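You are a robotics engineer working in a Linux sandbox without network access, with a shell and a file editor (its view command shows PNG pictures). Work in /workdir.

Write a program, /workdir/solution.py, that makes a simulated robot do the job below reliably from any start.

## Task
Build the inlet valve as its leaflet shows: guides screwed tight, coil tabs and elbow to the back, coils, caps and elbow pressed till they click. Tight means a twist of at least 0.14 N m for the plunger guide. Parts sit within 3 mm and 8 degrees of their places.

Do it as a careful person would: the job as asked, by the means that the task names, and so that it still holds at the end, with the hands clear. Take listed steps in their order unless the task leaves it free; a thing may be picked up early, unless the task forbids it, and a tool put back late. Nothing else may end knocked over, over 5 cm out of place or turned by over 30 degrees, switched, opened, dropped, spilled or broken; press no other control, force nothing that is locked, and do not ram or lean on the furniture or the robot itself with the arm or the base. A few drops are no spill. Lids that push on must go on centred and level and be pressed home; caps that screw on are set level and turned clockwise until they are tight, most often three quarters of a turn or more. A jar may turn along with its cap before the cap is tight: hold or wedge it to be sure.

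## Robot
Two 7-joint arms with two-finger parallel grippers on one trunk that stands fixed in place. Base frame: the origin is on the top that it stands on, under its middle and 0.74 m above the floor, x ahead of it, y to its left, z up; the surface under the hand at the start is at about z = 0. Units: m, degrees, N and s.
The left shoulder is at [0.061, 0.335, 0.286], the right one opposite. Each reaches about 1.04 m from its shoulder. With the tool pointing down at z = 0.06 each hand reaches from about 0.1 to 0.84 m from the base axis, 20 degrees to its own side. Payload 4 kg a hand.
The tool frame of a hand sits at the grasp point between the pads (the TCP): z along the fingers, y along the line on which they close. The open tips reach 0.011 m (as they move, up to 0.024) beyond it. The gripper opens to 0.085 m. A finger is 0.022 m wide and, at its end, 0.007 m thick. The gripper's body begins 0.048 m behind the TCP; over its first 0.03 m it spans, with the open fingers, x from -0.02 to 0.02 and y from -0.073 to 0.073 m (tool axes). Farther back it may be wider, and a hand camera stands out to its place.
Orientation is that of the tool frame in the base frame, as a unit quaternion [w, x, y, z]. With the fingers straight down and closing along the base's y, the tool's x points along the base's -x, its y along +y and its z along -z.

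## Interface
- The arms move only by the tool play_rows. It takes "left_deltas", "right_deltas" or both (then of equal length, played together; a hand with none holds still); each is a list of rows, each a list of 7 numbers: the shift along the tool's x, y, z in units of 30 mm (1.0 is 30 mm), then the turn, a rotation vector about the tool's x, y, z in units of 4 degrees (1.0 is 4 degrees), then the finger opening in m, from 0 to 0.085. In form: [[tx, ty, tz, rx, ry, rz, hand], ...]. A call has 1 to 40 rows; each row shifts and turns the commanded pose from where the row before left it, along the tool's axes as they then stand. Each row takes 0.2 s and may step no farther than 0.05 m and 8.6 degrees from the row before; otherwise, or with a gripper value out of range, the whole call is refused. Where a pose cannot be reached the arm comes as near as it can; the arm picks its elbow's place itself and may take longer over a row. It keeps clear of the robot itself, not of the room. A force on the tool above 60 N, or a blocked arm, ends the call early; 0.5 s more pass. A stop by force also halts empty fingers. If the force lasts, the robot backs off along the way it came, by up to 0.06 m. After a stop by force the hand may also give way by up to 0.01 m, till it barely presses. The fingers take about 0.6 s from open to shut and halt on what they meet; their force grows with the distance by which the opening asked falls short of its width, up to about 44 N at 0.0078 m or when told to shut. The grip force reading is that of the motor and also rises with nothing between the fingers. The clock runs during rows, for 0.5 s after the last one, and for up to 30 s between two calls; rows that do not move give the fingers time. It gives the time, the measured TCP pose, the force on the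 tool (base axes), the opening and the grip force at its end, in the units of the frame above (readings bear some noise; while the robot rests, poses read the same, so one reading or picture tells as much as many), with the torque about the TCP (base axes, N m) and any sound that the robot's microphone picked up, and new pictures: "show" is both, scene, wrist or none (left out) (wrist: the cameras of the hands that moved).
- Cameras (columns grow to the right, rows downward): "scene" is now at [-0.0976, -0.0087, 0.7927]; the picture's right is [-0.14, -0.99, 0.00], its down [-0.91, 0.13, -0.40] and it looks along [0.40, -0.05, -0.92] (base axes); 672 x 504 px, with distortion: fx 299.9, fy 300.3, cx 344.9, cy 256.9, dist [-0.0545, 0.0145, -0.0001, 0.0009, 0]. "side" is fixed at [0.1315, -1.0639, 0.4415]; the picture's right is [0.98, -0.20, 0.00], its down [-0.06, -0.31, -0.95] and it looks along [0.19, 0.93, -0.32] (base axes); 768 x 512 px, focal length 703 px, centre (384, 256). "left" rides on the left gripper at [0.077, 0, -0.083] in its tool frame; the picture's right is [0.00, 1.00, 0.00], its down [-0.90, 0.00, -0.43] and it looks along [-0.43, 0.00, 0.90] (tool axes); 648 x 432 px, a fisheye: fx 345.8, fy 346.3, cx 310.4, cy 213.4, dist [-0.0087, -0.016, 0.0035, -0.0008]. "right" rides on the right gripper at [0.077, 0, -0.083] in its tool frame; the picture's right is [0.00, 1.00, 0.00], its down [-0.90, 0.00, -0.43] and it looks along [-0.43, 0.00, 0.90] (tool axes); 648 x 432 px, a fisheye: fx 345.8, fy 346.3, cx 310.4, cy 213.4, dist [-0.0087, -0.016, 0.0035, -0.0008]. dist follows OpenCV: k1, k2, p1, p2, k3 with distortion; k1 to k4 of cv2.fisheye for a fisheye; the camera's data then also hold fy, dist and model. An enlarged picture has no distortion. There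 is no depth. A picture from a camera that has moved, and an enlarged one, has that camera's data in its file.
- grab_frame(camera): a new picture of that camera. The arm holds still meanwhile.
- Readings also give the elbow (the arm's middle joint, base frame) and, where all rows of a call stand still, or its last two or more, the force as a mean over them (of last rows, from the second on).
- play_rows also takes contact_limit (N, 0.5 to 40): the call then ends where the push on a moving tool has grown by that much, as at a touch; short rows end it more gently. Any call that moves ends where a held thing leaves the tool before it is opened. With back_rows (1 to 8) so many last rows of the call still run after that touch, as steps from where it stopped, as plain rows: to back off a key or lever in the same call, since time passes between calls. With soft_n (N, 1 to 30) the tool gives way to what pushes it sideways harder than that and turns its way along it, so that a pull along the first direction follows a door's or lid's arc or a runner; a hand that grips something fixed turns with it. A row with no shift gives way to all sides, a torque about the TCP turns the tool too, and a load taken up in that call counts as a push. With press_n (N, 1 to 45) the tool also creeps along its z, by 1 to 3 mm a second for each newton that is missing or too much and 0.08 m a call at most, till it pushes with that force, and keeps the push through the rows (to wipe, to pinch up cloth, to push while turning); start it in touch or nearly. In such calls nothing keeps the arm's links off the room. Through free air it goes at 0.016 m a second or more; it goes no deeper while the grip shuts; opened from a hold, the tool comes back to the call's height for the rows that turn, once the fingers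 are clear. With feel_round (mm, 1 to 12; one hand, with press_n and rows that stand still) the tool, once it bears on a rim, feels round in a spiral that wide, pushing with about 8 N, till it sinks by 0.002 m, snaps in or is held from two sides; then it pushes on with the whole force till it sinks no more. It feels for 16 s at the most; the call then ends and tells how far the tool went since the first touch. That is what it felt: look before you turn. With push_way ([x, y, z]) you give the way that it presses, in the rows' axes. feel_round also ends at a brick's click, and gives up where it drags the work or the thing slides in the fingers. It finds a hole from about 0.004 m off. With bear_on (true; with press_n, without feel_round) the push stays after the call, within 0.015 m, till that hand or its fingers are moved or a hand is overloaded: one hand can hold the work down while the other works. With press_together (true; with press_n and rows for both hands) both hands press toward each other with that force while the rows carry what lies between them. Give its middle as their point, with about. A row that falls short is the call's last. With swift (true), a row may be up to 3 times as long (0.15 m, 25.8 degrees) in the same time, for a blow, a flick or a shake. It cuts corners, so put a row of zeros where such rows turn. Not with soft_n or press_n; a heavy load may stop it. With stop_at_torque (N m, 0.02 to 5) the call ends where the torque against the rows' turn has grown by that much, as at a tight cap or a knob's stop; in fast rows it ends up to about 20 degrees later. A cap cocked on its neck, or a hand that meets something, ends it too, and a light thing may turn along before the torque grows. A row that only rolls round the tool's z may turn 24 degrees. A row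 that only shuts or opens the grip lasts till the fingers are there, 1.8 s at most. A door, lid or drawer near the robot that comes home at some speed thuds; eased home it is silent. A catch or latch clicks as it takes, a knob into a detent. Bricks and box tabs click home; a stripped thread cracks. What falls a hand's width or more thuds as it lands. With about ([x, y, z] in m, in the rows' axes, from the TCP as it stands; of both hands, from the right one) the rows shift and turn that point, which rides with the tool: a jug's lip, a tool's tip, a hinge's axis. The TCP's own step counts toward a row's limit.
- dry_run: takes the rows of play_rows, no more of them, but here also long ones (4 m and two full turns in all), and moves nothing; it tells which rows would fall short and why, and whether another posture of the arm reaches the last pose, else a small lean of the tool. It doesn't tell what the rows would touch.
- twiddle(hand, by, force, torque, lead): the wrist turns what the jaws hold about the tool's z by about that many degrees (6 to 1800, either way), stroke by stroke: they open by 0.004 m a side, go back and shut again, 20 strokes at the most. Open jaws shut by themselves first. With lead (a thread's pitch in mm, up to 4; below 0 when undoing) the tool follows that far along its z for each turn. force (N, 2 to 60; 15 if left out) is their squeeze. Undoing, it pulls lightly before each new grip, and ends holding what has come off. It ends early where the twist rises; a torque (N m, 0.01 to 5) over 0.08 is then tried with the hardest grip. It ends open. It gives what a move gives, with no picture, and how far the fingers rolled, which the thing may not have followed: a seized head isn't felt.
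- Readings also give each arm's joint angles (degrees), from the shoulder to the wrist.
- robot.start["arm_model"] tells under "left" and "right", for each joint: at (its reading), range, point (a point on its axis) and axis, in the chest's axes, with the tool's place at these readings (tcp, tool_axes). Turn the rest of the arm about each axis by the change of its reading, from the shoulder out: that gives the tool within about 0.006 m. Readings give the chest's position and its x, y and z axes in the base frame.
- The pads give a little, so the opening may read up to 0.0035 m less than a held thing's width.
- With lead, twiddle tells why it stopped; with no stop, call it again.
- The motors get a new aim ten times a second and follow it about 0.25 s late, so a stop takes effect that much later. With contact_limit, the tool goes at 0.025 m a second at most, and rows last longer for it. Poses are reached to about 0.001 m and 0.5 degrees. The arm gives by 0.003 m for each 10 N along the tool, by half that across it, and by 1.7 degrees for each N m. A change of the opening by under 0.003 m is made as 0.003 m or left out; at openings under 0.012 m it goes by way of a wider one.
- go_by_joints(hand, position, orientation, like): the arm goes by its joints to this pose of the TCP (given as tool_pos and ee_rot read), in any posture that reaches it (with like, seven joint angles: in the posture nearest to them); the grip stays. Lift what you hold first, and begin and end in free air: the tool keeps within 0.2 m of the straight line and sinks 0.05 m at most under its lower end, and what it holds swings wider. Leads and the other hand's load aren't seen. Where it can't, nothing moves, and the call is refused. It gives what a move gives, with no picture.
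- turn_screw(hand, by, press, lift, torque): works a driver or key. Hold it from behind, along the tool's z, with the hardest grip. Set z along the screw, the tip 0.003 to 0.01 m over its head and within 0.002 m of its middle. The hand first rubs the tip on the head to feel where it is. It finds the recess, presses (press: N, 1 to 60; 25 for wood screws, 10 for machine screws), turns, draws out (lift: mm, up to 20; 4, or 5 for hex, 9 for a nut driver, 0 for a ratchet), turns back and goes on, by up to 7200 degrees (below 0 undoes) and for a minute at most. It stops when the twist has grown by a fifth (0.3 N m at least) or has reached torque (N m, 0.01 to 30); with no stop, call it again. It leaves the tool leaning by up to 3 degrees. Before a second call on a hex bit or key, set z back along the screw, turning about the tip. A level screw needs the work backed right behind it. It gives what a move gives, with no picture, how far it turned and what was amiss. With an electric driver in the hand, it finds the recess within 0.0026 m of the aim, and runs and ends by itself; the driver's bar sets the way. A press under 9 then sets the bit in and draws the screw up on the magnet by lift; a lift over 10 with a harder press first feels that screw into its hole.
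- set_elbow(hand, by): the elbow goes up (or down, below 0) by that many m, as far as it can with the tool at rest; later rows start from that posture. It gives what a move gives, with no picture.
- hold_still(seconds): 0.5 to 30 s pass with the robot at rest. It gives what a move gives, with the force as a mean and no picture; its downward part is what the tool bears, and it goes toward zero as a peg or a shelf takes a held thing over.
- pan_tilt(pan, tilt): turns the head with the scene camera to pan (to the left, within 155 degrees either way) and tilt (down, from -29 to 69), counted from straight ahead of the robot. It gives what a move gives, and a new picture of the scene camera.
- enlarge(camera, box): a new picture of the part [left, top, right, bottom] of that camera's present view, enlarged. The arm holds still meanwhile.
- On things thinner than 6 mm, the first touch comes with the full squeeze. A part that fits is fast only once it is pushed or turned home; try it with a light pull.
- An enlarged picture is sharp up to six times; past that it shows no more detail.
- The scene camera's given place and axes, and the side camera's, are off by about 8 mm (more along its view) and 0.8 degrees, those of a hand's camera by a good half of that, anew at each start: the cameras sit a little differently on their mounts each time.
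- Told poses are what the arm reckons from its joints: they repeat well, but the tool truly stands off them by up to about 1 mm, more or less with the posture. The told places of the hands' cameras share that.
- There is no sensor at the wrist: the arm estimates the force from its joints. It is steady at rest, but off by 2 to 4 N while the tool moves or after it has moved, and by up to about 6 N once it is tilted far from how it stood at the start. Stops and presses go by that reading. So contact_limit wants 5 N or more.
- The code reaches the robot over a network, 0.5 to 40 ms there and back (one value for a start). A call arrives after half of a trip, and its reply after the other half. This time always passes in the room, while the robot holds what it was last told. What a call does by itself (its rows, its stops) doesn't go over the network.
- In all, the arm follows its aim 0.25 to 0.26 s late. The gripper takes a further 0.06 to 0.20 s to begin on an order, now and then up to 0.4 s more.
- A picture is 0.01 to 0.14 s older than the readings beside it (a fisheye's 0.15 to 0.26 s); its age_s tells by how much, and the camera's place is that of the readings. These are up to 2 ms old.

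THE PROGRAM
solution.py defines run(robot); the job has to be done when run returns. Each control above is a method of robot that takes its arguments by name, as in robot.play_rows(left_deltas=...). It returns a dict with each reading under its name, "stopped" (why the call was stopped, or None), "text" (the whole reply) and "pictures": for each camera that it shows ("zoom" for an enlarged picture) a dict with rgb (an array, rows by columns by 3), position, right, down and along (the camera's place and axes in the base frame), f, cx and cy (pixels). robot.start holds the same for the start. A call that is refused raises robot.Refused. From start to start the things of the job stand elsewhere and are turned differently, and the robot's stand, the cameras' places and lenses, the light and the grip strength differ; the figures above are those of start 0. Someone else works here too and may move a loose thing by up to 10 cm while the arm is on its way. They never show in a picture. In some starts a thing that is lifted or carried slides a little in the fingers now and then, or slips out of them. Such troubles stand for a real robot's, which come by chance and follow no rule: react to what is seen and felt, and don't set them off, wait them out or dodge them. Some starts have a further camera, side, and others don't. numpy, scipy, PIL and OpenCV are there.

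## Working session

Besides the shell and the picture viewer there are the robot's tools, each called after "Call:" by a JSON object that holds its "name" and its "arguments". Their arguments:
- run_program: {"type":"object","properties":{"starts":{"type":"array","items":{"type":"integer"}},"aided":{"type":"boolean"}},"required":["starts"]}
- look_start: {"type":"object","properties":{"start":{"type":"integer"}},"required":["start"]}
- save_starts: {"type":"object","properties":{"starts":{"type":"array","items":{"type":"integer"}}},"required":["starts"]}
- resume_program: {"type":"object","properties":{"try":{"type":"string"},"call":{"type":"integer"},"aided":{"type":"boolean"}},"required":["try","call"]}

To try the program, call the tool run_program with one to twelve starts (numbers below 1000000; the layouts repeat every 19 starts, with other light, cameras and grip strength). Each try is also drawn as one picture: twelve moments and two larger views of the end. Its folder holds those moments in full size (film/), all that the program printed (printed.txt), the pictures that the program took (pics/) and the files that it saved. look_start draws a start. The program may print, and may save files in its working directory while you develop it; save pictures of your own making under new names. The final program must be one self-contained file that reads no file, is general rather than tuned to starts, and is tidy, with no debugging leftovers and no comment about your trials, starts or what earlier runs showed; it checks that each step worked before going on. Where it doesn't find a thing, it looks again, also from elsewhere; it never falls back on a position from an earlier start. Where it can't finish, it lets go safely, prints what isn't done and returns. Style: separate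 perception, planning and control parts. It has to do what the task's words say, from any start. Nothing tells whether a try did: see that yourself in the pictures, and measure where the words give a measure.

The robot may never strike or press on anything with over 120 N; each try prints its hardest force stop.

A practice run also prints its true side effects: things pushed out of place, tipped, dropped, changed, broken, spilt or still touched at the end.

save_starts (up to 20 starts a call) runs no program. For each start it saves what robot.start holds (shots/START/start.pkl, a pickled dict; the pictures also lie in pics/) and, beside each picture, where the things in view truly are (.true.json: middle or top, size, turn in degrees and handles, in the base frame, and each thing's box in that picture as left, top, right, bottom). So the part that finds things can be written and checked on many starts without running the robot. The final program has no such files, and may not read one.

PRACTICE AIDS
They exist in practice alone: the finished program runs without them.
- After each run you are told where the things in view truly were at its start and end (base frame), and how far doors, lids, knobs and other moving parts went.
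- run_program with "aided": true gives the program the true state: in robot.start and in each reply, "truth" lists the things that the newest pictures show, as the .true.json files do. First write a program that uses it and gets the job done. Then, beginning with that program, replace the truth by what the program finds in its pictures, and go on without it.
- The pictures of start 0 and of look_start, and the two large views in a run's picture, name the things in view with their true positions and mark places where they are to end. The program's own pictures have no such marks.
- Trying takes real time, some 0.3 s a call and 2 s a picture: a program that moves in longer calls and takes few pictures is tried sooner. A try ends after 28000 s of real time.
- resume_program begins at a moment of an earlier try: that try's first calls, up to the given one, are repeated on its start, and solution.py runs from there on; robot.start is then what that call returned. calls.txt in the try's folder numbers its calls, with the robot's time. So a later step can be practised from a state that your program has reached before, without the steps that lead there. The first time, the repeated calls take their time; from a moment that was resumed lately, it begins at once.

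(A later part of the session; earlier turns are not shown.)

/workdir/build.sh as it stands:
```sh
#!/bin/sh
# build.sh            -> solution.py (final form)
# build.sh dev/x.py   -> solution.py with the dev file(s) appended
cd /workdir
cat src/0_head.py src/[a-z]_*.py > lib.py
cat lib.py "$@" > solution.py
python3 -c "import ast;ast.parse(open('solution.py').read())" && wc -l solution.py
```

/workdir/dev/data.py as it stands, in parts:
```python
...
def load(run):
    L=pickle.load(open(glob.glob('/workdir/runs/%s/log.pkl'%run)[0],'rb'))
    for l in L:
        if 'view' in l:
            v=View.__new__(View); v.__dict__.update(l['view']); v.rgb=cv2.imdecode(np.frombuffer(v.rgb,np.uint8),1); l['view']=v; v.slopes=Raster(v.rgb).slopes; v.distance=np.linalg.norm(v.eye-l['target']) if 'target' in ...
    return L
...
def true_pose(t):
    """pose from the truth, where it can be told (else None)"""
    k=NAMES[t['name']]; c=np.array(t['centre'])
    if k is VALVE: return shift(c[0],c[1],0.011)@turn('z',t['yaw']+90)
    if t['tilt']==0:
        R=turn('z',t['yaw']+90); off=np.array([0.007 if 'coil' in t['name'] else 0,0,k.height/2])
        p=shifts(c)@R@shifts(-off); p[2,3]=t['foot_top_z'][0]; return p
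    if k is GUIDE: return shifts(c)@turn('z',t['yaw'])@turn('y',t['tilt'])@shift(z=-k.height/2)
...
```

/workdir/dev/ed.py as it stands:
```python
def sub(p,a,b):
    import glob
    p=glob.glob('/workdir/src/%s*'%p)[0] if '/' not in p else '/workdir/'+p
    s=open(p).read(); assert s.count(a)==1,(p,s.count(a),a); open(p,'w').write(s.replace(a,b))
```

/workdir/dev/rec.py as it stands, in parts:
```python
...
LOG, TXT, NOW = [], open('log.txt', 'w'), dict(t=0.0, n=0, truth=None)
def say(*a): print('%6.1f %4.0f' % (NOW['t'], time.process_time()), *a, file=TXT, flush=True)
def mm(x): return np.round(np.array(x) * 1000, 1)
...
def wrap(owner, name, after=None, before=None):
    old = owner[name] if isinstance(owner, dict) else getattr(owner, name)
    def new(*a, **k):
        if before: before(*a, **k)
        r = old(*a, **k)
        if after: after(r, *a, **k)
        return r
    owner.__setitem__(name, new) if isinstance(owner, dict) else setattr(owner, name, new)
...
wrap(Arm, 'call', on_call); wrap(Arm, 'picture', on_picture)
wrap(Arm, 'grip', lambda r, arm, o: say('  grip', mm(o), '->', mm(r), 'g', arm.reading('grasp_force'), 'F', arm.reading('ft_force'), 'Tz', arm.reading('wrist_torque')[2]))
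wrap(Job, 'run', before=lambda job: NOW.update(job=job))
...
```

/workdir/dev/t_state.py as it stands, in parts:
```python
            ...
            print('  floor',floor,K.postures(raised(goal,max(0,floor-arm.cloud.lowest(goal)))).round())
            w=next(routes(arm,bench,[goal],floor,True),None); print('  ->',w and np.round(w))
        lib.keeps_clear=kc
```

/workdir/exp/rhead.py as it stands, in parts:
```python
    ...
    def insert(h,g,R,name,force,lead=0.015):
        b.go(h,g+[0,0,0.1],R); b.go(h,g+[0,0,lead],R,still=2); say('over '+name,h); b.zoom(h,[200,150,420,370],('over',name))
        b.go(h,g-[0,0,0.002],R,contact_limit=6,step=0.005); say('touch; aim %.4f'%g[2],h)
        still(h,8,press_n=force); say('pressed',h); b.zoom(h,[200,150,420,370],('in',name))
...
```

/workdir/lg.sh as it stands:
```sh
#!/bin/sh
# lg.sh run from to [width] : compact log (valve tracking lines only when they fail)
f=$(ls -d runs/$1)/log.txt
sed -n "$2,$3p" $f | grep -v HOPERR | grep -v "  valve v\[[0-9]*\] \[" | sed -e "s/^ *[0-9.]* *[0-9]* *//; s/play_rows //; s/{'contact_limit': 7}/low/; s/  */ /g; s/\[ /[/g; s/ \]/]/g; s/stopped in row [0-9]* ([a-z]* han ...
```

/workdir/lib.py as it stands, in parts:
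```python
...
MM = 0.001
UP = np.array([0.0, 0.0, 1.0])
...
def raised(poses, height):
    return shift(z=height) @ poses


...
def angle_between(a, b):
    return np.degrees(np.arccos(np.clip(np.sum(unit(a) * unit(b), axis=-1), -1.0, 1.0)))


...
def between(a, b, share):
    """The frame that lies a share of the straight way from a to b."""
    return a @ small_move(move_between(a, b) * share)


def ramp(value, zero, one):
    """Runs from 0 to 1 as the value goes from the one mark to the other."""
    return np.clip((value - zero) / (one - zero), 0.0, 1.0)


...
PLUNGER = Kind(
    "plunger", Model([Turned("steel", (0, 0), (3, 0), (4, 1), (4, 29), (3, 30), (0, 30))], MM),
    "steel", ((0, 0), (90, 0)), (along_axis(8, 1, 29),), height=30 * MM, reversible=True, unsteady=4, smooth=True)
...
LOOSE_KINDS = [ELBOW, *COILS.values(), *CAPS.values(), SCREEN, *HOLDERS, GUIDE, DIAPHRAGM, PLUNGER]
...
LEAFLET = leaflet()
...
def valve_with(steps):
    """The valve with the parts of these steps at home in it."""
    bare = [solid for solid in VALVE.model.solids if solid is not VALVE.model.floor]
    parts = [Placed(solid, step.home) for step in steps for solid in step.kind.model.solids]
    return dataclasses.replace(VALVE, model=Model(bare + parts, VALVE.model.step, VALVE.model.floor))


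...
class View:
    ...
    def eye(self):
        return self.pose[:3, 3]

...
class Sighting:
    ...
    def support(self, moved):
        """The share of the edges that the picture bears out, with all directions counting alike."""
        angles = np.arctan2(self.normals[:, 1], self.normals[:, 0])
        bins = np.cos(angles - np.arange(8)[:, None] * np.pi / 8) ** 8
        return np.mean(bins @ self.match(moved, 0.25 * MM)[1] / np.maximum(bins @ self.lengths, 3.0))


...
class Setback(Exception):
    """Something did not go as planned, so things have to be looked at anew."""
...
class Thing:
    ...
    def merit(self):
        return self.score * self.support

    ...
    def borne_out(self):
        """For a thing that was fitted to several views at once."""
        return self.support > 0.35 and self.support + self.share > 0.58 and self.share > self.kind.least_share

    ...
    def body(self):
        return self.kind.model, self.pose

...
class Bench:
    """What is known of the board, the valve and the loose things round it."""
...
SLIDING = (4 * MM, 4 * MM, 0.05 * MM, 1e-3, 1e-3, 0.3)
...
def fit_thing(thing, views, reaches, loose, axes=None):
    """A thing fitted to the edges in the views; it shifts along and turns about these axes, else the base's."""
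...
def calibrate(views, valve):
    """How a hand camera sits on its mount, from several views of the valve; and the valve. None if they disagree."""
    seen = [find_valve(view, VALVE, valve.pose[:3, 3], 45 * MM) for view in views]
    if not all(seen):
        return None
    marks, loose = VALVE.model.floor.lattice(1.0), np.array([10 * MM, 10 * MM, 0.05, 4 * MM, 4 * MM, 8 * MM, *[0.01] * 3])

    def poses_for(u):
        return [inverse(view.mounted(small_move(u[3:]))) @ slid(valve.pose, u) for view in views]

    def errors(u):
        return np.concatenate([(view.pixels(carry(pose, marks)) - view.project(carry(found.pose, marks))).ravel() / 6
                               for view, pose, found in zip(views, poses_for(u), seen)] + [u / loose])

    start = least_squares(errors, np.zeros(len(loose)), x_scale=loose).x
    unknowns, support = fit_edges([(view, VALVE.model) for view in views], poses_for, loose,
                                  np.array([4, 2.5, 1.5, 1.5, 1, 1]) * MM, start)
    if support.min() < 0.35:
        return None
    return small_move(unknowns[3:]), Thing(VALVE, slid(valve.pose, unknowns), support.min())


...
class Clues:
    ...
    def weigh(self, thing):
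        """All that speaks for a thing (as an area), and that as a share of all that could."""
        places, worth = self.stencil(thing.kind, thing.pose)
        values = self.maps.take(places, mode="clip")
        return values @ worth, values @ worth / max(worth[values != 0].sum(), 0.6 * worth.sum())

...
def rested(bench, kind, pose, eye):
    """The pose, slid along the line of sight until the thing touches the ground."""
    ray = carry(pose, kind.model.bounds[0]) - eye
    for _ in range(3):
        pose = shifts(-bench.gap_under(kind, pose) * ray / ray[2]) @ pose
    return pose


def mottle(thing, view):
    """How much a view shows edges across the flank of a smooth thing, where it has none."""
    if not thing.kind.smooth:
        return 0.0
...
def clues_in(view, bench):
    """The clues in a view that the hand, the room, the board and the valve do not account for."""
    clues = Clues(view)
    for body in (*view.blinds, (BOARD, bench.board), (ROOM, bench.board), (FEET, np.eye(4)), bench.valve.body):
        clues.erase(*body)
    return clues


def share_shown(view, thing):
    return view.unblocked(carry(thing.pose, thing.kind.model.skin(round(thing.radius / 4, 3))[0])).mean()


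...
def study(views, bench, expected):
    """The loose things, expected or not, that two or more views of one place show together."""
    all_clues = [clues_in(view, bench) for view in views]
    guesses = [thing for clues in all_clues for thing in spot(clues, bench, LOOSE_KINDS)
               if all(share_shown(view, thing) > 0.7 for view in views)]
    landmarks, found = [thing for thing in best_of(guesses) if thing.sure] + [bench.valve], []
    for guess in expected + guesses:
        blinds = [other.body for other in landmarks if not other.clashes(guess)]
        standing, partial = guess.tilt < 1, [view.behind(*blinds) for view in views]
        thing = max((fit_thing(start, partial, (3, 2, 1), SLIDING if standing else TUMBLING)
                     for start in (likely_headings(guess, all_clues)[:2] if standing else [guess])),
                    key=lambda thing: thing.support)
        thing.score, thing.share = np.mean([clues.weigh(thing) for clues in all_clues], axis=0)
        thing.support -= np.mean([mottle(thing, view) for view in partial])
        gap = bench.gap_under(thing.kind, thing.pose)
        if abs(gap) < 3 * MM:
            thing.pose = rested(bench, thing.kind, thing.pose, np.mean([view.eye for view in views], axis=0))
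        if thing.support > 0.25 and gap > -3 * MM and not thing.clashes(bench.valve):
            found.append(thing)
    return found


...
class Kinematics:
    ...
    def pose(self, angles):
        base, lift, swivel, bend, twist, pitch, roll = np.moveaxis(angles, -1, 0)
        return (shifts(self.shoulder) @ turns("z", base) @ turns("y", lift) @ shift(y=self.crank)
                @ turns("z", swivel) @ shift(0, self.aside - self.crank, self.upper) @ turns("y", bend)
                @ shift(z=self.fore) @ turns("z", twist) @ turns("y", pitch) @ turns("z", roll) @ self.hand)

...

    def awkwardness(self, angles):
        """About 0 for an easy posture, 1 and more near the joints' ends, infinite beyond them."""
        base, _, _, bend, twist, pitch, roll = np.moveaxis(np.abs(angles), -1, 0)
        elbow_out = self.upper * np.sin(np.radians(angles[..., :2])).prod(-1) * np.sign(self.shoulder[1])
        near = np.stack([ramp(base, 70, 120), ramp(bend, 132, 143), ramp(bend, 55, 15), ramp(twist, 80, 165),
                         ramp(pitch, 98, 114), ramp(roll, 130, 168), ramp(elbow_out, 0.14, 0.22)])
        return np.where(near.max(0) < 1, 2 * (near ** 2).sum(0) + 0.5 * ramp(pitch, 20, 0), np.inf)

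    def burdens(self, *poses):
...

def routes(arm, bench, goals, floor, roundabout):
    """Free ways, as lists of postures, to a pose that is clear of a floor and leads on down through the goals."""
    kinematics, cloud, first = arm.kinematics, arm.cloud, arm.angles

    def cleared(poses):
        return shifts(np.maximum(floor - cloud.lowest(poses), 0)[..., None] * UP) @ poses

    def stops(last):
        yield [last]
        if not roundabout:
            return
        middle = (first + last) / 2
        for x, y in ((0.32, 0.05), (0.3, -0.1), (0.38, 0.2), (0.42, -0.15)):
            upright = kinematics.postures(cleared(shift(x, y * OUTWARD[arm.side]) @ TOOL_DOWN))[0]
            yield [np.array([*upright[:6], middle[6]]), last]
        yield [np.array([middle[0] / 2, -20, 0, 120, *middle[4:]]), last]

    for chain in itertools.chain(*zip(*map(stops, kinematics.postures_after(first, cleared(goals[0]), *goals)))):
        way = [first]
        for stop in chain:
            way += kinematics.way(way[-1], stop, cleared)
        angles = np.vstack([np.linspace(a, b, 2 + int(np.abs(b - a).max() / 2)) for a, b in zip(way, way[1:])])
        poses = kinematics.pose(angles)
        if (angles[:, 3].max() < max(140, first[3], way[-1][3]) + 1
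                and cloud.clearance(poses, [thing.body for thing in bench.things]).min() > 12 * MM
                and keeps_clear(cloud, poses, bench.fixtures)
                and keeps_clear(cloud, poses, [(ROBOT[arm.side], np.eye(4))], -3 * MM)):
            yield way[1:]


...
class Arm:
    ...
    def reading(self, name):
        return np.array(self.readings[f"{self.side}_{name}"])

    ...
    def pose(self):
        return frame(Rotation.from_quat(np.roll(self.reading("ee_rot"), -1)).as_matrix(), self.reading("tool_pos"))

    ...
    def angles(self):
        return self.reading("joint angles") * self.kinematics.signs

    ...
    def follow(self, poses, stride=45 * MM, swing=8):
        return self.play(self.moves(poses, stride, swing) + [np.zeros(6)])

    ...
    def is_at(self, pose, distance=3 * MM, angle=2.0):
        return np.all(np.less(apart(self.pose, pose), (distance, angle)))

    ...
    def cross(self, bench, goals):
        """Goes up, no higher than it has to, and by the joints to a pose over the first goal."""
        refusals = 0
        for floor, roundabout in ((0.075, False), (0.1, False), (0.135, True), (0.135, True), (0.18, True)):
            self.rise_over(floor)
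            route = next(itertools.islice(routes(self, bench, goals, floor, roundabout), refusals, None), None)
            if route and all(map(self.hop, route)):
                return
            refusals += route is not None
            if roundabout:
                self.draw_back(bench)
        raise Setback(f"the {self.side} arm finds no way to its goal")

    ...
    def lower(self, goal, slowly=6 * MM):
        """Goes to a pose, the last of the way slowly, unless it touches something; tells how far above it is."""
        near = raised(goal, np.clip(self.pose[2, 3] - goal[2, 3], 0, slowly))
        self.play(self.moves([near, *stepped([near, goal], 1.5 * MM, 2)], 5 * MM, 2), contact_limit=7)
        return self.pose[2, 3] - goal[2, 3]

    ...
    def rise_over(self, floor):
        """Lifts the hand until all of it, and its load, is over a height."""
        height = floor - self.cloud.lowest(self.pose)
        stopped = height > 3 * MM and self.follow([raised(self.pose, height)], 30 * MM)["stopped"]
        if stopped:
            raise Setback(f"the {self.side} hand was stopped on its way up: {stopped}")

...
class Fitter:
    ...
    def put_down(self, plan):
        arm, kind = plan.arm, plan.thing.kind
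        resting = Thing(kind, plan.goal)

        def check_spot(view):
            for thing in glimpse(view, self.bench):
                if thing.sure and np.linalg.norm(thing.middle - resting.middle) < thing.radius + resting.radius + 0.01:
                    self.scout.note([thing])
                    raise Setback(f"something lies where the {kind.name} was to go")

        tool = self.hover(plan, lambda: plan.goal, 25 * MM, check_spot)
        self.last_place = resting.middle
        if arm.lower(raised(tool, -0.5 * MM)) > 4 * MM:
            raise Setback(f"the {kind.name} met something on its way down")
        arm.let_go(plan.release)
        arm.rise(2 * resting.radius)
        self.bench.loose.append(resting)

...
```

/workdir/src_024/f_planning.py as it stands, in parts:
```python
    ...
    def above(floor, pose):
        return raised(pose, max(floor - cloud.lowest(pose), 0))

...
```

```bash
cd /workdir; echo 99; ./lg.sh 027_start99 232 310 150 | grep -v '^grip 43' ; 
```

```text
99
#590 r low [285 -115.5 104.9] F [-1.3 -0.7 0.2] Tz -0.03 w 12.7 g 41.5 STOP 
lower [-0.2 0.4 -5.2 -0.1 0.3 -0.1]
load v[93] [0 -0.1 0.] 1 0.68 true-it [-1.7 -0.4 -1.] tilt 0/1
engaged True [0.5 4.8] [0.9 0.]
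grip 29.1 -> 28.9 g 0.1 F [-1.9 -1.2 0.3] Tz -0.02
grip 22.1 -> 22.0 g 0.1 F [-1.4 -1.1 -0.9] Tz -0.04
#599 r low [284.9 -115.5 106.2] F [-1 -1.1 1.1] Tz 0.17 w 22.0 g 0.1 
lower [0.2 -0.1 0.1 0 0.1 -0.]
grip 10.1 -> 12.7 g 17.9 F [-3.3 -2.4 0.9] Tz 0.18
#601 r {press_n: 6, stop_at_torque: 0.3} [284.4 -116.4 105.4] F [-2.9 -3.4 6.2] Tz 0.15 w 12.7 g 18.5 
SWIVEL right twiddle [93 36 -72 130 48 49 175.] [55.1 -77 621.9]
#602 r twiddle {by: 1260, force: 20, torque: 0.15, lead: 1.5} [284.3 -116.5 102.] F [-0.7 -0.9 -0.1] Tz 0.13 w 20.0 g 0.0 rolled 960.0
#603 r twiddle {by: 1260, force: 20, torque: 0.15, lead: 1.5} [284.4 -116.8 102.] F [0.4 -0.2 0.6] Tz 0.01 w 19.6 g 0.1 STOP the twist at the wrist ro
grip 25.1 -> 24.8 g 0.0 F [0.3 -0.3 0.7] Tz 0.0
#611 r low [284.8 -115.8 78.2] F [-0.7 -1.5 0.2] Tz -0.09 w 43.6 g 0.0 
lower [0 -0.1 -0.4 0.4 -0.1 0.4]
grip 29.9 -> 36.0 g 26.9 F [-2 -1.2 0.4] Tz 0.02
grip 29.9 -> 35.6 g 27.2 F [-2.8 1 0.8] Tz 0.13
grip 29.9 -> 36.0 g 27.5 F [-0.2 -1.1 0.5] Tz 0.0
grip 29.9 -> 35.6 g 26.5 F [0.9 -1.6 1.1] Tz 0.01
grip 29.9 -> 36.0 g 27.5 F [-0.3 -0.6 0.7] Tz -0.08
grip 29.9 -> 36.0 g 28.7 F [-0.7 -1.8 0.5] Tz 0.04
grip 29.9 -> 35.6 g 25.3 F [-2.6 -1.3 2.3] Tz 0.02
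grip 29.9 -> 35.6 g 26.1 F [-0.8 -0.7 0.1] Tz -0.11
grip 29.9 -> 36.0 g 26.5 F [-2.2 -0.3 1.4] Tz 0.01
grip 29.9 -> 35.6 g 26.4 F [-1.4 0.4 -0.9] Tz -0.14
grip 29.9 -> 36.0 g 27.8 F [-2.3 0.3 0.5] Tz 0.0
grip 29.9 -> 36.0 g 28.6 F [-1.1 0 1.] Tz -0.06
!!! SETBACK the guide (blue seat) is not tight call 682
=== DO guide (blue seat) attempt 1 call 683 MB 429
seated v[96, 97] guide@[284.6 -115.7 78.4] tilt 0 hd -2 sup 0.60 sh 0.52 TRUE [283 -117 78.] tilt 0 yaw -47.0
misfit [0.3 0.6] [0.4 0.]
grip 22.1 -> 21.6 g 0.1 F [-1.1 -0.7 -0.7] Tz 0.09
#696 r low [285.2 -115.2 106.7] F [-0.8 -1.5 1.5] Tz -0.09 w 21.6 g 0.0 
lower [-0.2 0.4 -0.1 0.1 -0 0.3]
grip 10.1 -> 12.7 g 17.8 F [-1.7 -4.5 1.4] Tz -0.11
#698 r {press_n: 6, stop_at_torque: 0.3} [284.6 -117.6 105.8] F [-1.8 -2 -0.6] Tz 0.01 w 12.7 g 18.1 STOP the torque grew by the amount asked; th 
#699 r twiddle {by: 1260, force: 20, torque: 0.15, lead: 1.5} [284.4 -117.5 105.7] F [-0.9 -0.4 -0.2] Tz -0.12 w 19.6 g 0.1 STOP the twist at the wris
grip 25.1 -> 24.8 g 0.0 F [-1 -0.4 -0.3] Tz -0.13
#709 r low [284.6 -115.6 77.] F [-0.2 -1.1 0.7] Tz 0.05 w 43.6 g 0.1 
lower [-0.1 -0.1 0.5 -0.1 -0 -0.]
grip 29.9 -> 35.6 g 27.9 F [1 -2.6 0.4] Tz -0.12
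grip 29.9 -> 36.0 g 25.7 F [-0.1 -0.7 0.1] Tz -0.02
grip 29.9 -> 35.6 g 27.9 F [0.3 -0.5 -0.2] Tz 0.06
grip 29.9 -> 36.0 g 26.3 F [0 -0.2 -0.6] Tz 0.0
grip 29.9 -> 36.0 g 26.9 F [-0.9 -1.4 -0.7] Tz -0.11
seated v[100, 101] guide@[284.8 -115.6 78.3] tilt 0 hd -2 sup 0.58 sh 0.52 TRUE [283 -117 78.] tilt 0 yaw -47.0
misfit [0.2 0.4] [0.2 0.]
=== DO red coil (red seat) attempt 0 call 745 MB 429
study v[102, 103] red coil@[151.1 -215.9 16.] tilt 0 hd -151 sup 0.77 sh 0.56
```

```bash
cd /workdir; echo 105; ./lg.sh 027_start105 172 300 150 | grep -v '^grip 43' | grep -v '^grip 29.9' ; 
```

```text
105
#460 l low [287.1 104.9 105.3] F [-0.9 0.8 0.4] Tz -0.09 w 13.3 g 47.5 STOP 
lower [0.2 -0.1 -6.6 0.1 0 -0.1]
load v[80] [0.3 0.4 0.2] 0 0.67 true-it [-0.6 -1 -0.1] tilt 0/0
engaged True [0.1 4.8] [0.3 0.]
grip 29.1 -> 28.8 g 0.0 F [-1 0.6 0.1] Tz -0.11
grip 22.1 -> 22.0 g 0.1 F [-0.2 0.7 -0.8] Tz -0.06
#470 l low [286.5 104.7 107.6] F [0.1 2.1 -1.2] Tz 0.06 w 22.0 g 0.0 
lower [0.3 0.1 -1.1 0.4 0.2 0.]
grip 10.1 -> 13.3 g 18.7 F [-0.2 1.4 -1.1] Tz 0.07
#472 l {press_n: 6, stop_at_torque: 0.3} [286.8 103.7 107.] F [0.2 1.2 6.7] Tz -0.07 w 13.0 g 19.2 
SWIVEL left twiddle [5 48 -78 125 59 59 168.] [369.2 366.1 570.]
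#473 l twiddle {by: 1260, force: 20, torque: 0.15, lead: 1.5} [285.7 104.2 103.5] F [0 1 -0.1] Tz -0.06 w 19.4 g 0.1 rolled 960.0
SWIVEL left twiddle [-15 27 -39 126 28 36 48.] [241 290.1 664.1]
#474 l twiddle {by: 1260, force: 20, torque: 0.15, lead: 1.5} [286 104.4 103.5] F [-0.6 1.1 0.] Tz -0.25 w 19.4 g 0.0 STOP the twist at the wrist rose
grip 25.1 -> 24.8 g 0.1 F [-0.5 1.1 0.1] Tz -0.26
#484 l low [287 103.8 77.9] F [-0.7 1.3 -0.2] Tz -0.1 w 43.6 g 0.2 
lower [0.3 0.3 0.3 0.1 -0.1 -0.2]
!!! SETBACK the guide (red seat) is not tight call 555
=== DO guide (red seat) attempt 1 call 556 MB 290
seated v[83, 84] guide@[285.7 104.6 77.7] tilt 0 hd 1 sup 0.52 sh 0.45 TRUE [286 105 78.] tilt 0 yaw 119.0
misfit [0.3 0.4] [0.3 0.]
grip 22.1 -> 22.3 g 0.1 F [-0.9 1.1 -1.1] Tz 0.14
#569 l low [287 103.9 105.2] F [-0.9 -0.2 -0.7] Tz -0.04 w 22.3 g 0.1 
lower [-0.1 0.4 0.4 -0.1 -0.2 -0.4]
grip 10.1 -> 13.3 g 18.9 F [-4.6 2.8 1.4] Tz -0.09
#571 l {press_n: 6, stop_at_torque: 0.3} [287.7 102.7 103.] F [-0.8 2 3.7] Tz -0.37 w 13.3 g 19.2 
#572 l twiddle {by: 1260, force: 20, torque: 0.15, lead: 1.5} [287.5 102.8 102.8] F [-1.7 1.3 -0.7] Tz -0.19 w 19.4 g 0.1 STOP the twist at the wrist 
grip 25.1 -> 24.8 g 0.1 F [-1.7 1.3 -0.7] Tz -0.18
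#581 l low [286.2 104.5 78.5] F [-0.6 0.8 0.9] Tz -0.17 w 43.6 g 0.0 
lower [-0 0.2 -0.5 0.1 -0 -0.2]
seated v[87, 88] guide@[286.2 104.2 78.] tilt 0 hd 1 sup 0.59 sh 0.51 TRUE [286 105 78.] tilt 0 yaw 119.0
misfit [0.3 0.2] [0.4 0.]
=== DO guide (blue seat) attempt 0 call 605 MB 290
study v[89, 90] guide@[142.7 1.2 13.8] tilt 106 hd -60 sup 0.54 sh 0.37
plan left final False lean 4/4 open 29.1/29.1 cost 6.5 goal [315.9 -114.8 32.7] grip [-17.6 0.2 35.2] TRUE [143 1 14.] tilt 106 yaw -158.0
grip 29.1 -> 28.8 g 0.0 F [-0.4 1.5 -0.8] Tz -0.16
hoverfit v[91] [0.8 -0 0.] 0.55 was 0.54
#618 l low [137.7 10.2 29.8] F [-1.3 0.5 -0.5] Tz -0.23 w 28.8 g 0.0 
lower [0 -0 -0.9 0.4 -0.2 0.3]
grip 4.1 -> 13.3 g 48.1 F [-1.2 0.5 -0.5] Tz -0.22
load v[92] [0.5 -0 0.2] 1 0.47 true-it [-0.5 0.4 -0.2] tilt 106/107
#626 l low [296 -81.5 40.6] F [-1.2 -0.2 -0.2] Tz -0.25 w 13.3 g 47.8 
lower [0.1 0.6 0 0.1 0.1 0.1]
grip 29.1 -> 29.2 g 0.1 F [-1.3 0.1 -0.9] Tz -0.25
study v[93, 94] guide@[301.2 -90.7 24.9] tilt 106 hd -63 sup 0.51 sh 0.43
plan right final False lean 31/75 open 29.1/29.1 cost 5.9 goal [421.7 69.5 11.] grip [-20.3 0.2 44.9] TRUE [301 -90 25.] tilt 106 yaw -162.0
grip 29.1 -> 29.2 g 0.1 F [-0.4 -1.9 -2.4] Tz 0.21
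hoverfit v[95] [0.5 1.2 0.] 0.77 was 0.51
#646 r low [290.6 -71.9 39.8] F [-0.7 -3.4 1.] Tz 0.47 w 29.2 g 0.0 
lower [0.1 -0.9 0.2 -0 -0.2 0.1]
grip 4.1 -> 13.3 g 42.6 F [-0.7 -4.2 -0.9] Tz 0.52
load v[96] [0.9 0.7 0.7] 0 0.72 true-it [-4 -1.5 0.3] tilt 1/0
#658 r low [417.7 49.1 59.8] F [-1.2 -0.3 -2.9] Tz -0.12 w 13.3 g 42.1 STOP 
lower [4.7 0.2 -1.2 0.1 0.4 0.2]
!!! SETBACK the guide met something on its way down call 658
#665 r low [421.8 69.7 59.] F [-0.8 -1.9 -1.] Tz 0.19 w 13.3 g 42.5 STOP 
lower [0.7 0.3 -22 -0.1 -0.2 -0.1]
grip 29.1 -> 29.2 g 0.0 F [0.6 -2.2 -2.] Tz 0.14
=== DO guide (blue seat) attempt 1 call 667 MB 426
study v[99, 100] guide@[425.1 66.8 24.9] tilt 106 hd -60 sup 0.47 sh 0.28
stock wanting {}
study v[101, 102] guide@[424.5 66.2 25.6] tilt 108 hd -60 sup 0.41 sh 0.31
plan right final False lean 43/65 open 29.1/29.1 cost 5.5 goal [402.1 -130.5 11.] grip [-19.9 -0.2 48.8] TRUE [423 65 25.] tilt 106 yaw -162.0
grip 29.1 -> 29.2 g 0.0 F [-0.8 -0.6 -3.] Tz 0.31
hoverfit v[103] [-1.5 2.3 -0.] 0.63 was 0.41
#692 r low [411.3 90.3 38.1] F [2 -2.6 3.1] Tz 0.53 w 29.2 g 0.0 
lower [-0 0.4 0.4 -0.1 -0 -0.1]
grip 4.1 -> 13.3 g 46.1 F [2.1 -2.2 3.9] Tz 0.46
load v[104] [0.6 1 0.5] 0 0.59 true-it [-5.6 -0.8 3.6] tilt 3/0
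#705 r low [397.5 -150.1 66.2] F [-2.7 -1 -3.1] Tz -0.15 w 13.3 g 45.5 STOP 
lower [6.7 -0.1 -3 -0 -0.2 0.1]
!!! SETBACK the guide met something on its way down call 705
#716 r low [342.9 -90.9 69.8] F [0.8 -4.1 -0.7] Tz 0.17 w 13.3 g 46.1 STOP 
lower [0.9 0.1 -32.8 0 0 0.]
grip 29.1 -> 28.8 g 0.0 F [0.8 -4.2 -0.6] Tz 0.17
=== DO guide (blue seat) attempt 2 call 718 MB 436
stock wanting {}
study v[107, 108] guide@[353.8 -97.3 24.8] tilt 106 hd 150 sup 0.54 sh 0.41; plunger@[315.2 -103.6 15.5] tilt 92 hd -32 sup 0.26 sh 0.13
plan right final False lean 1/1 open 29.1/29.1 cost 6.9 goal [397.2 -103.1 32.7] grip [-17.9 -0.3 36.8] TRUE [353 -98 25.] tilt 106 yaw 46.0
grip 29.1 -> 28.8 g 0.0 F [-0.6 -1.1 -1.] Tz 0.04
hoverfit v[109] [-0.5 0 0.] 0.55 was 0.54
#740 r low [363.5 -103.2 40.2] F [0.1 -2.9 -0.8] Tz 0.17 w 28.8 g 0.1 
lower [0.6 0.5 -0.3 0.2 0 0.]
grip 4.1 -> 13.3 g 47.3 F [0.1 -2.9 -0.8] Tz 0.17
load v[110] [0.5 0.3 0.3] 1 0.45 true-it [-0.3 0.1 -0.7] tilt 105/105
#749 r low [404.4 -142.4 40.] F [0.8 -2.7 2.1] Tz 0.18 w 13.3 g 47.0 
lower [0.4 0.4 -0.3 -0.1 -0.1 0.1]
grip 29.1 -> 28.8 g 0.0 F [0.4 -2.1 1.1] Tz 0.13
```

```bash
cd /workdir; echo 104; ./lg.sh 027_start104 55 100 170;  ./lg.sh 027_start104 385 416 170; echo 99;  ./lg.sh 027_start99 348 360 170
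```

```text
104
study v[59, 60] diaphragm@[220 238.1 23.] tilt 108 hd 15 sup 0.64 sh 0.60
plan right final False lean 13/60 open 29.8/29.8 cost 8.4 goal [262.7 296.3 16.7] grip [-23.4 0.7 13.5] TRUE [220 240 20.] tilt 109 yaw 121.0
grip 29.8 -> 30.0 g 0.2 F [-0.5 0.9 0.4] Tz 0.12
hoverfit v[61] [-3.5 -1 -0.] 0.72 was 0.64
#245 r low [203.9 232.4 43.9] F [0.4 0 1.3] Tz 0.21 w 30.0 g 0.0 
lower [0.5 -0.2 -0.6 0.1 0.1 0.3]
grip 8.3 -> 8.0 g 1.1 F [-1.5 2.5 3.5] Tz 0.14
grip 29.8 -> 30.0 g 0.1 F [1 0.6 0.5] Tz 0.0
!!! SETBACK the fingers did not shut well on the diaphragm call 247
=== DO diaphragm (red seat) attempt 1 call 248 MB 317
study v[62, 63] blue cap@[389.8 -262.1 27.5] sup 0.54 sh 0.53; diaphragm@[379.3 -171.5 18.5] sup 0.42 sh 0.45
plan right final True lean 0/0 open 29.8/29.8 cost 2.6 goal [287.2 53.3 51.4] grip [0 0 31.5] TRUE [379 -171 19.] tilt 0 yaw 169.0
grip 29.8 -> 30.0 g 0.2 F [-0.1 1.1 0.1] Tz 0.12
hoverfit v[64] [-0 0.2 0.] 0.75 was 0.42
#265 r low [379.7 -171.5 42.4] F [-0.1 0.8 2.6] Tz 0.05 w 30.0 g 0.0 
lower [-0.4 0.3 0.1 -0 0.2 -0.]
grip 8.3 -> 14.0 g 29.5 F [-0.1 0.8 2.5] Tz 0.06
#267 r {} [379.4 -171.5 67.9] F [1 1.2 0.9] Tz -0.03 w 6.8 g 0.0 STOP the held thing left the tool; the comma 
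!!! SETBACK the diaphragm did not come up call 267
grip 29.8 -> 30.0 g 0.1 F [0.4 0.9 -0.2] Tz -0.03
=== DO diaphragm (red seat) attempt 2 call 270 MB 317
study v[67, 68] blue cap@[387.9 -260.2 27.5] sup 0.52 sh 0.66
stock wanting {diaphragm: 1}
study v[69, 70] diaphragm@[379.3 -170.4 18.5] sup 0.51 sh 0.50
plan right final True lean 0/0 open 29.8/29.8 cost 2.7 goal [287.2 53.3 51.4] grip [0 0 31.5] TRUE [379 -170 19.] tilt 0 yaw 160.0
grip 29.8 -> 30.0 g 0.1 F [1.3 1.3 1.8] Tz 0.14
hoverfit v[71] [0.9 -0.7 0.] 0.72 was 0.51
#295 r low [379.2 -171.3 42.4] F [-0.5 1.9 0.4] Tz 0.24 w 30.0 g 0.1 
lower [-0.3 1 0.1 -0.1 0.1 0.1]
grip 8.3 -> 13.6 g 26.1 F [0.4 1.7 1.5] Tz 0.28
load v[72] [-0.4 -0.9 -0.3] 0 0.68 true-it [-0.5 0.4 0.6] tilt 1/0
#306 r low [288.2 53.3 82.4] F [-0.5 0.4 4.1] Tz 0.26 w 13.6 g 25.8 
lower [-0.2 -0.6 -0.6 -0.3 0.2 -0.1]
load v[73] [-0.3 -0 -0.2] 0 0.59 true-it [-1 1.2 -0.] tilt 1/0
engaged True [0.5 -0.2] [0.3 0.]
grip 29.8 -> 29.6 g 0.2 F [-0.3 0.6 2.4] Tz 0.25
seated v[74, 75] diaphragm@[287.7 53.2 59.3] tilt 2 hd 0 sup 0.51 sh 0.39 TRUE [287 54 59.] tilt 0 yaw 175.0
misfit [0.3 0.3] [2.4 0.]
=== DO diaphragm (blue seat) attempt 0 call 316 MB 317
stock wanting {diaphragm: 1}
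stock wanting {}
study v[86, 87] diaphragm@[218.7 244.8 19.8] tilt 108 hd 30 sup 0.48 sh 0.52
grip 31.0 -> 30.8 g 0.1 F [1.7 0.1 0.4] Tz 0.02
hoverfit v[175] [-0.3 0.2 0.] 0.7 was 0.54
#947 r low [319.3 173.1 46.] F [1.3 -0.2 2.9] Tz 0.17 w 30.8 g 0.1 
lower [-0.6 -0.3 -0.3 0 -0 -0.5]
grip 9.5 -> 15.6 g 28.6 F [1.3 -0.2 3.1] Tz 0.17
load v[176] [-0.1 -0.3 -0.1] 0 0.7 true-it [-0.7 -0.5 -0.3] tilt 0/0
#957 r low [239.4 53.3 82.3] F [0 1.2 -0.3] Tz 0.23 w 15.6 g 28.2 STOP 
lower [-0.3 -0.1 -2.3 0.2 -0 0.3]
load v[177] [0.1 -0.2 0.] 0 0.67 true-it [-1.2 0.2 0.4] tilt 0/0
engaged True [0.4 1.4] [0.2 0.]
grip 31.0 -> 31.2 g 0.0 F [0 -0.2 2.3] Tz 0.26
seated v[178, 179] screen@[240.1 52.9 59.] tilt 0 hd 1 sup 0.59 sh 0.47 TRUE [239 54 58.] tilt 0 yaw 77.0
misfit [0.3 3.4] [0.2 0.]
!!! SETBACK the screen (red inlet) is not at home call 966
=== DO screen (red inlet) attempt 1 call 967 MB 466
seated v[180, 181] screen@[239.9 52.9 59.2] tilt 1 hd 1 sup 0.58 sh 0.44 TRUE [239 54 58.] tilt 0 yaw 77.0
misfit [0.4 3.5] [0.6 0.]
grip 0.0 -> 0.0 g 38.8 F [0.6 -0.4 1.] Tz 0.21
#978 r low [239.8 54.5 89.7] F [0.7 -0.3 6.1] Tz 0.16 w 0.0 g 40.8 
lower [0.5 -0.5 -1.7 0 0.3 -0.1]
#979 r {press_n: 8} [240 54.9 88.8] F [1.7 -0.2 8.4] Tz 0.21 w 0.0 g 40.2 
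#980 r {press_n: 15} [240 54.9 88.8] F [0.9 -1.8 15.2] Tz 0.23 w 0.0 g 40.7 
seated v[183, 184] screen@[239.9 53.2 56.3] tilt 1 hd 1 sup 0.63 sh 0.54 TRUE [239 54 55.] tilt 0 yaw 77.0
99
misfit [0.2 0.1] [0.4 -0.8]
=== DO blue coil (blue seat) attempt 0 call 813 MB 429
study v[115, 116] blue coil@[407.5 -33.9 27.] tilt 0 hd 30 sup 0.51 sh 0.48
plan left final True lean 0/0 open 48.0/48.0 cost 0.1 goal [285.1 -116.9 69.3] grip [0 0 30.9] TRUE [406 -33 27.] tilt 0 yaw -59.0
grip 48.0 -> 48.0 g 0.1 F [-0.8 -0.8 -1.5] Tz 0.07
hoverfit v[117] [-0.6 -2 -0.] 0.04 was 0.51
!!! SETBACK the blue coil is not where it was call 823
=== DO blue coil (blue seat) attempt 1 call 824 MB 429
study v[118, 119] blue coil@[411.7 17.6 27.] tilt 0 hd 36 sup 0.50 sh 0.47
plan left final True lean 0/0 open 48.0/48.0 cost 0.3 goal [285.1 -116.9 69.3] grip [0 0 30.9] TRUE [411 18 27.] tilt 0 yaw -55.0
grip 48.0 -> 48.0 g 0.0 F [0.1 1.2 -1.7] Tz 0.05
hoverfit v[120] [0 -0.7 -0.] 0.7 was 0.5
#845 l low [405 12.8 42.3] F [0.5 -0.2 -1.6] Tz 0.19 w 48.0 g 0.0 
```

```bash
cd /workdir; cat > /tmp/e.py <<'E'
import sys; sys.path.insert(0,'dev')
from ed import sub
sub('e_kin','''        near = np.stack([ramp(base, 70, 120), ramp(bend, 132, 143), ramp(bend, 55, 15), ramp(twist, 80, 165),
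                         ramp(pitch, 98, 114), ramp(roll, 130, 168), ramp(elbow_out, 0.14, 0.22)])
''','''        near = np.stack([ramp(base, 70, 120), ramp(bend, 132, 143), ramp(bend, 55, 15), ramp(twist, 80, 165),
                         ramp(pitch, 98, 114), ramp(roll, 130, 168), ramp(elbow_out, 0.14, 0.22),
                         ramp(self.off_pole(angles), 0.15, 0.105)])
''')
sub('e_kin','''    def awkwardness(self, angles):''','''    def off_pole(self, angles):
        """How near the arm comes to the head's pole, seen from above."""
        base, lift, _, bend = np.moveaxis(np.radians(angles[..., :4]), -1, 0)
        way = np.stack([np.cos(base), np.sin(base)], -1)
        out = np.clip(-way @ self.shoulder[:2], 0, np.abs(self.upper * np.sin(lift) + self.fore * np.sin(lift + bend)))
        return np.linalg.norm(self.shoulder[:2] + out[..., None] * way, axis=-1)

    def awkwardness(self, angles):''')
sub('f_planning','''def routes(arm, bench, goals, floor, roundabout):
    """Free ways, as lists of postures, to a pose that is clear of a floor and leads on down through the goals."""
''','''def routes(arm, bench, goals, floor, roundabout, leeway):
    """Free ways, as lists of postures, to a pose that is clear of a floor and leads on down through the goals.

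    leeway is how far the hand may cut into the margin round the robot's own body.
    """
''')
sub('f_planning','np.eye(4))], -3 * MM)):','np.eye(4))], -leeway)):')
sub('g_con','''        for floor, roundabout in ((0.075, False), (0.1, False), (0.135, True), (0.135, True), (0.18, True)):
            self.rise_over(floor)
            route = next(itertools.islice(routes(self, bench, goals, floor, roundabout), refusals, None), None)
''','''        for floor, roundabout, leeway in ((0.075, False, 3), (0.1, False, 3), (0.135, True, 3), (0.135, True, 3),
                                          (0.18, True, 3), (0.18, True, 15)):
            self.rise_over(floor)
            found = routes(self, bench, goals, floor, roundabout, leeway * MM)
            route = next(itertools.islice(found, refusals, None), None)
''')
sub('g_con','''        for _ in range(3):
            if self.is_at(goal, 0.3 * MM, 0.4):
                break
            stopped = self.follow([goal])["stopped"]
            if stopped:
                raise Setback(f"the {self.side} hand was stopped: {stopped}")
        if not self.is_at(goal, 1.5 * MM, 1.5):
''','''        for near, share in ((0.3, 1.0), (0.4, 1.0), (0.5, 0.6), (0.8, 0.5), (1.0, 0.5)):
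            if self.is_at(goal, near * MM, near + 0.1):
                break
            stopped = self.follow([between(self.pose, goal, share)])["stopped"]
            if stopped:
                raise Setback(f"the {self.side} hand was stopped: {stopped}")
        if not self.is_at(goal, 2.5 * MM, 2):
''')
sub('d_find','if support.min() < 0.35:','if support.mean() < 0.42 or support.min() < 0.18:')
sub('d_bench','''        """For a thing that was fitted to several views at once."""
        return self''','''        """For a thing that was fitted to several views at once. Chance marks seldom look like a standing one."""
        if self.tilt < 1:
            return self.support > 0.29 and self.support + self.share > 0.45 and self.share > self.kind.least_share / 2
        return self''')
sub('d_bench','return self.score * self.support','return self.score * self.support * (1.2 if self.tilt < 1 else 1.0)')
sub('d_stud','''        standing, partial = guess.tilt < 1, [view''','''        standing, partial = abs(guess.pose[2, 2]) > 0.9999, [view''')
sub('d_stud','''        if abs(gap) < 3 * MM:
''','''        if gap < 6 * MM:
''')
sub('d_stud','gap > -3 * MM and not','gap > -3.5 * MM and not')
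sub('i_han','if arm.lower(raised(tool, -0.5 * MM)) > 4 * MM:','if arm.lower(raised(tool, -0.5 * MM)) > 9 * MM:')
E
python3 /tmp/e.py; sed -i 's/routes(arm,bench,\[goal\],floor,True)/routes(arm,bench,[goal],floor,True,.003)/' dev/t_state.py; grep -n 'routes(' dev/*.py; sh build.sh dev/rec.py
cat > dev/s_plunger.py <<'E'
import sys; sys.path.insert(0,'dev')
from data import *
out=[]
for run in sys.argv[1:]:
    L=load(run)
    for i,l in enumerate(L[:90]):
        v=l['view']
        if l['valve'] is None or l['load'] or v.distance<.25 or i<4: continue
        T=[t for t in l['truth'] or [] if t['name']=='steel plunger' and t['tilt']==0 and t['centre'][2]<.04]
        if not T: continue
        bench=Bench(l['board'],Thing(valve_with(tuple(LEAFLET[k] for k in l['fitted'])),l['valve'])); c=None
        for t in T:
            th=Thing(PLUNGER,true_pose(t))
            if share_shown(v,th)<.9: continue
            c=c or clues_in(v,bench)
            f=fit_thing(th,[v],(2.5,2,1),SLIDING); sh=c.weigh(f)[1]; sup=f.support-mottle(f,v)
            found=any(LOOSE_KINDS[k] is PLUNGER and np.linalg.norm(p[:2,3]-th.pose[:2,3])<.02 for k,p in l['fits'])
            out.append((angle_between(v.eye-th.middle,UP),np.linalg.norm(v.eye-th.middle),sup,sh,found,t['centre'][2]>.02))
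            if '100' in run: print(i,t['centre'],np.round(out[-1],2))
o=np.array(out)
for b in (0,1):
  for a in range(0,60,10):
    m=(o[:,0]>=a)&(o[:,0]<a+10)&(o[:,5]==b)
    if m.sum(): print('board',b,'slant',a,m.sum(),'sup %.2f sh %.2f found %.2f'%tuple(o[m,2:5].mean(0)))
E
python3 dev/s_plunger.py $(cd runs; ls -d 026* 027*)
```

```text
dev/t_route.py:18:        w=next(routes(arm,bench,[b],floor,floor>.12),None)
dev/t_state.py:25:            w=next(routes(arm,bench,[goal],floor,True,.003),None); print('  ->',w and np.round(w))
2583 solution.py
4 [0.311, 0.27, 0.026] [36.48  0.38  0.31  0.18  0.    1.  ]
5 [0.311, 0.27, 0.026] [18.01  0.32  0.59  0.17  0.    1.  ]
15 [0.311, 0.27, 0.026] [36.72  0.39  0.37  0.18  0.    1.  ]
16 [0.311, 0.27, 0.026] [24.75  0.34  0.42  0.12  0.    1.  ]
22 [0.155, -0.209, 0.015] [10.46  0.33  0.33  0.25  1.    0.  ]
25 [0.155, -0.209, 0.015] [35.86  0.4   0.32  0.21  1.    0.  ]
43 [0.311, 0.27, 0.026] [23.22  0.23  0.51  0.05  0.    1.  ]
44 [0.311, 0.27, 0.026] [42.92  0.29  0.52  0.06  0.    1.  ]
45 [0.311, 0.27, 0.026] [53.07  0.36  0.53  0.    0.    1.  ]
46 [0.311, 0.27, 0.026] [48.94  0.33  0.55  0.    0.    1.  ]
49 [0.155, -0.209, 0.015] [59.3   0.44  0.39  0.1   0.    0.  ]
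51 [0.155, -0.209, 0.015] [38.86  0.29  0.47  0.23  1.    0.  ]
52 [0.155, -0.209, 0.015] [50.42  0.35  0.51  0.27  0.    0.  ]
53 [0.155, -0.209, 0.015] [59.53  0.45  0.28  0.17  0.    0.  ]
56 [0.155, -0.209, 0.015] [18.71  0.24  0.54  0.34  1.    0.  ]
67 [0.311, 0.27, 0.026] [20.61  0.28  0.34  0.37  1.    1.  ]
68 [0.311, 0.27, 0.026] [22.37  0.29  0.37  0.37  1.    1.  ]
70 [0.311, 0.27, 0.026] [15.78  0.27  0.64  0.15  0.    1.  ]
75 [0.155, -0.209, 0.015] [18.73  0.29  0.44  0.22  1.    0.  ]
76 [0.155, -0.209, 0.015] [17.34  0.29  0.48  0.29  1.    0.  ]
79 [0.155, -0.209, 0.015] [23.62  0.3   0.47  0.2   1.    0.  ]
80 [0.155, -0.209, 0.015] [24.35  0.25  0.4   0.26  1.    0.  ]
board 0 slant 0 1 sup 0.28 sh 0.21 found 1.00
board 0 slant 10 8 sup 0.47 sh 0.30 found 1.00
board 0 slant 20 8 sup 0.41 sh 0.26 found 1.00
board 0 slant 30 5 sup 0.44 sh 0.28 found 1.00
board 0 slant 40 1 sup 0.52 sh 0.30 found 0.00
board 0 slant 50 4 sup 0.37 sh 0.18 found 0.00
board 1 slant 0 7 sup 0.36 sh 0.27 found 0.86
board 1 slant 10 19 sup 0.43 sh 0.29 found 0.84
board 1 slant 20 16 sup 0.38 sh 0.30 found 0.81
board 1 slant 30 22 sup 0.43 sh 0.31 found 0.86
board 1 slant 40 6 sup 0.44 sh 0.20 found 0.67
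board 1 slant 50 1 sup 0.53 sh 0.00 found 0.00
```

```bash
cd /workdir; for d in runs/026* runs/027*; do echo $d $(stat -c '%y' $d/log.txt | cut -c12-19) $(tail -1 $d/log.txt | cut -c1-14) $(ls $d/pics | wc -l) $(stat -c '%y' $d/pics/$(ls $d/pics | head -1) | cut -c12-19); done; du -sh runs; df -h . | tail -1; free -m
```

```text
runs/026_start76 05:28:16 1902.5 157 EN 362 00:00:00
runs/026_start79 05:24:50 1768.1 131 EN 336 00:00:00
runs/026_start83 05:26:27 1830.8 140 EN 346 00:00:00
runs/026_start84 05:30:01 1968.2 148 EN 366 00:00:00
runs/026_start87 05:55:58 4424.9 546 EN 1444 00:00:00
runs/026_start88 05:26:23 1783.9 150 EN 364 00:00:00
runs/027_start100 07:15:08 1167.7 149 EN 362 00:00:00
runs/027_start101 07:28:16 1750.3 147 EN 332 00:00:00
runs/027_start104 07:34:00 2171.6 203 EN 452 00:00:00
runs/027_start105 07:35:13 2296.1 172 EN 404 00:00:00
runs/027_start108 07:29:46 1837.3 160 EN 352 00:00:00
runs/027_start96 07:27:51 1744.5 142 EN 322 00:00:00
runs/027_start97 07:29:58 1906.9 155 EN 362 00:00:00
runs/027_start99 07:31:55 2018.8 146 EN 346 00:00:00
4.7G	runs
/dev/vda        252G  6.4G   75G   8% /
               total        used        free      shared  buff/cache   available
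Mem:            3984         382        3192          13         653        3602
Swap:              0           0           0
```

```bash
cd /workdir; sed -i 's/routes(arm,bench,\[b\],floor,floor>.12)/routes(arm,bench,[b],floor,floor>.12,.003)/' dev/t_route.py; python3 - <<'E'
import sys; sys.path.insert(0,'dev')
from ed import sub
sub('dev/rec.py',"""wrap(Arm, 'grip', lambda r, arm, o: say('  grip', mm(o), '->', mm(r), 'g', arm.reading('grasp_force'), 'F', arm.reading('ft_force'), 'Tz', arm.reading('wrist_torque')[2]))""",
"""wrap(Arm, 'grip', lambda r, arm, o: say('  grip', mm(o), '->', mm(r), 'g', arm.reading('grasp_force'), 'F', arm.reading('ft_force'), 'Tz', arm.reading('wrist_torque')[2], 'dT %.2f' % (NOW['tz'] - arm.reading('wrist_torque')[2])), lambda arm, o: NOW.update(tz=arm.reading('wrist_torque')[2]))""")
E
sh build.sh dev/rec.py; python3 dev/t_route.py | tail -1 & python3 dev/t_plan.py | cut -c1-260; wait
```

```text
2583 solution.py
2 [3. 6. 9.] [34.6463 39.3069 57.0578] [(0.075, 162), (0.135, 87), (0.1, 48)] 0.019908670584360758
017_start1 17.9 elbow(90) r61/30 c4.3 | plunge(87) stage l3/0 c10.0 -> l40/50 c7.5 | red co(0) stage l20/20 c2.7 -> l0/0 c0.5 | blue c(0) stage l30/30 c2.8 -> l0/0 c0.0
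018_start10 13.5 elbow(88) r28/60 c4.6 | diaphr(108) stage r17/17 c13.2 -> stage r13/60 c8.5 -> l0/0 c2.5 | plunge(0) l30/30 c1.3 | guide(106) stage l1/1 c6.8 -> stage r31/75 c5.5 -> l0/0 c0.1 | red ca(91) stage r19/20 c6.6 -> stage l50/40 c4.4 -> r0/0 c0.0
018_start15 17.5 elbow(90) stage l4/0 c5.9 -> l60/30 c3.3 | diaphr(0) r10/10 c4.0 | plunge(0) l20/20 c1.1 | guide(106) stage r14/14 c7.8 -> stage r31/75 c5.3 -> l0/0 c0.1 | guide(90) stage r30/60 o6 c8.2 -> r0/0 c0.1 | red co(96) stage r45/50 c13.7 -> stage r3
018_start6 12.0 elbow(92) r62/30 c4.0 | guide(106) stage r1/1 c7.9 -> stage r31/75 c5.6 -> l0/0 c0.1 | red ca(0) stage r20/20 c2.7 -> r0/0 c0.1
018_start9 16.6 elbow(89) r49/40 c4.3 | diaphr(109) stage r6/7 c12.9 -> stage l13/60 c8.2 -> l0/0 c2.5 | plunge(88) stage l23/65 c13.0 -> l0/0 c0.3 | guide(102) stage r63/40 c7.3 -> r0/0 c0.1 | guide(124) stage l1/19 o10 c9.0 -> stage l31/75 c5.7 -> l0/0 c0.1 
019_start19 14.0 elbow(89) stage l1/0 c5.6 -> l60/30 c3.2 | plunge(0) l20/20 c1.1 | plunge(0) l30/30 c2.6 | guide(106) stage r19/19 c8.1 -> stage r31/75 c5.5 -> l0/0 c0.1 | red co(0) stage r30/30 c2.8 -> l0/0 c0.4
019_start23 12.7 elbow(93) l63/30 c3.9 | diaphr(47) r3/50 c4.5 | diaphr(0) l10/10 c3.9 | guide(107) stage r13/14 c8.1 -> stage r31/75 c5.4 -> r0/0 c0.1 | guide(102) stage l30/27 o10 c12.1 -> stage l31/75 c5.4 -> l0/0 c0.1
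019_start26 13.9 elbow(90) stage l2/0 c5.8 -> l60/30 c3.2 | guide(104) stage r16/14 c7.8 -> stage r31/75 c5.2 -> l0/0 c0.1 | guide(115) stage l40/75 c6.8 -> l0/0 c0.1 | red co(0) stage r40/40 c7.2 -> r0/0 c0.2 | blue c(0) stage r20/20 c2.7 -> l0/0 c0.0
019_start30 13.0 elbow(89) r29/60 c4.2 | diaphr(0) r40/40 c4.1 | guide(105) stage r14/14 c7.8 -> stage r31/75 c5.3 -> l0/0 c0.1 | red ca(88) stage r22/20 c7.5 -> stage r45/45 c4.5 -> r0/0 c0.0
019_start32 12.8 elbow(90) stage r2/0 c5.6 -> l60/30 c3.2
019_start35 10.1 elbow(89) stage l2/0 c5.6 -> l60/30 c3.3 | plunge(0) r10/10 c1.0
019_start36 12.1 elbow(90) r65/25 c3.7 | diaphr(0) r10/10 c3.9 | diaphr(0) r10/10 c4.0 | plunge(0) l10/10 c1.0 | red co(43) stage l7/50 c3.3 -> l0/0 c0.4
```

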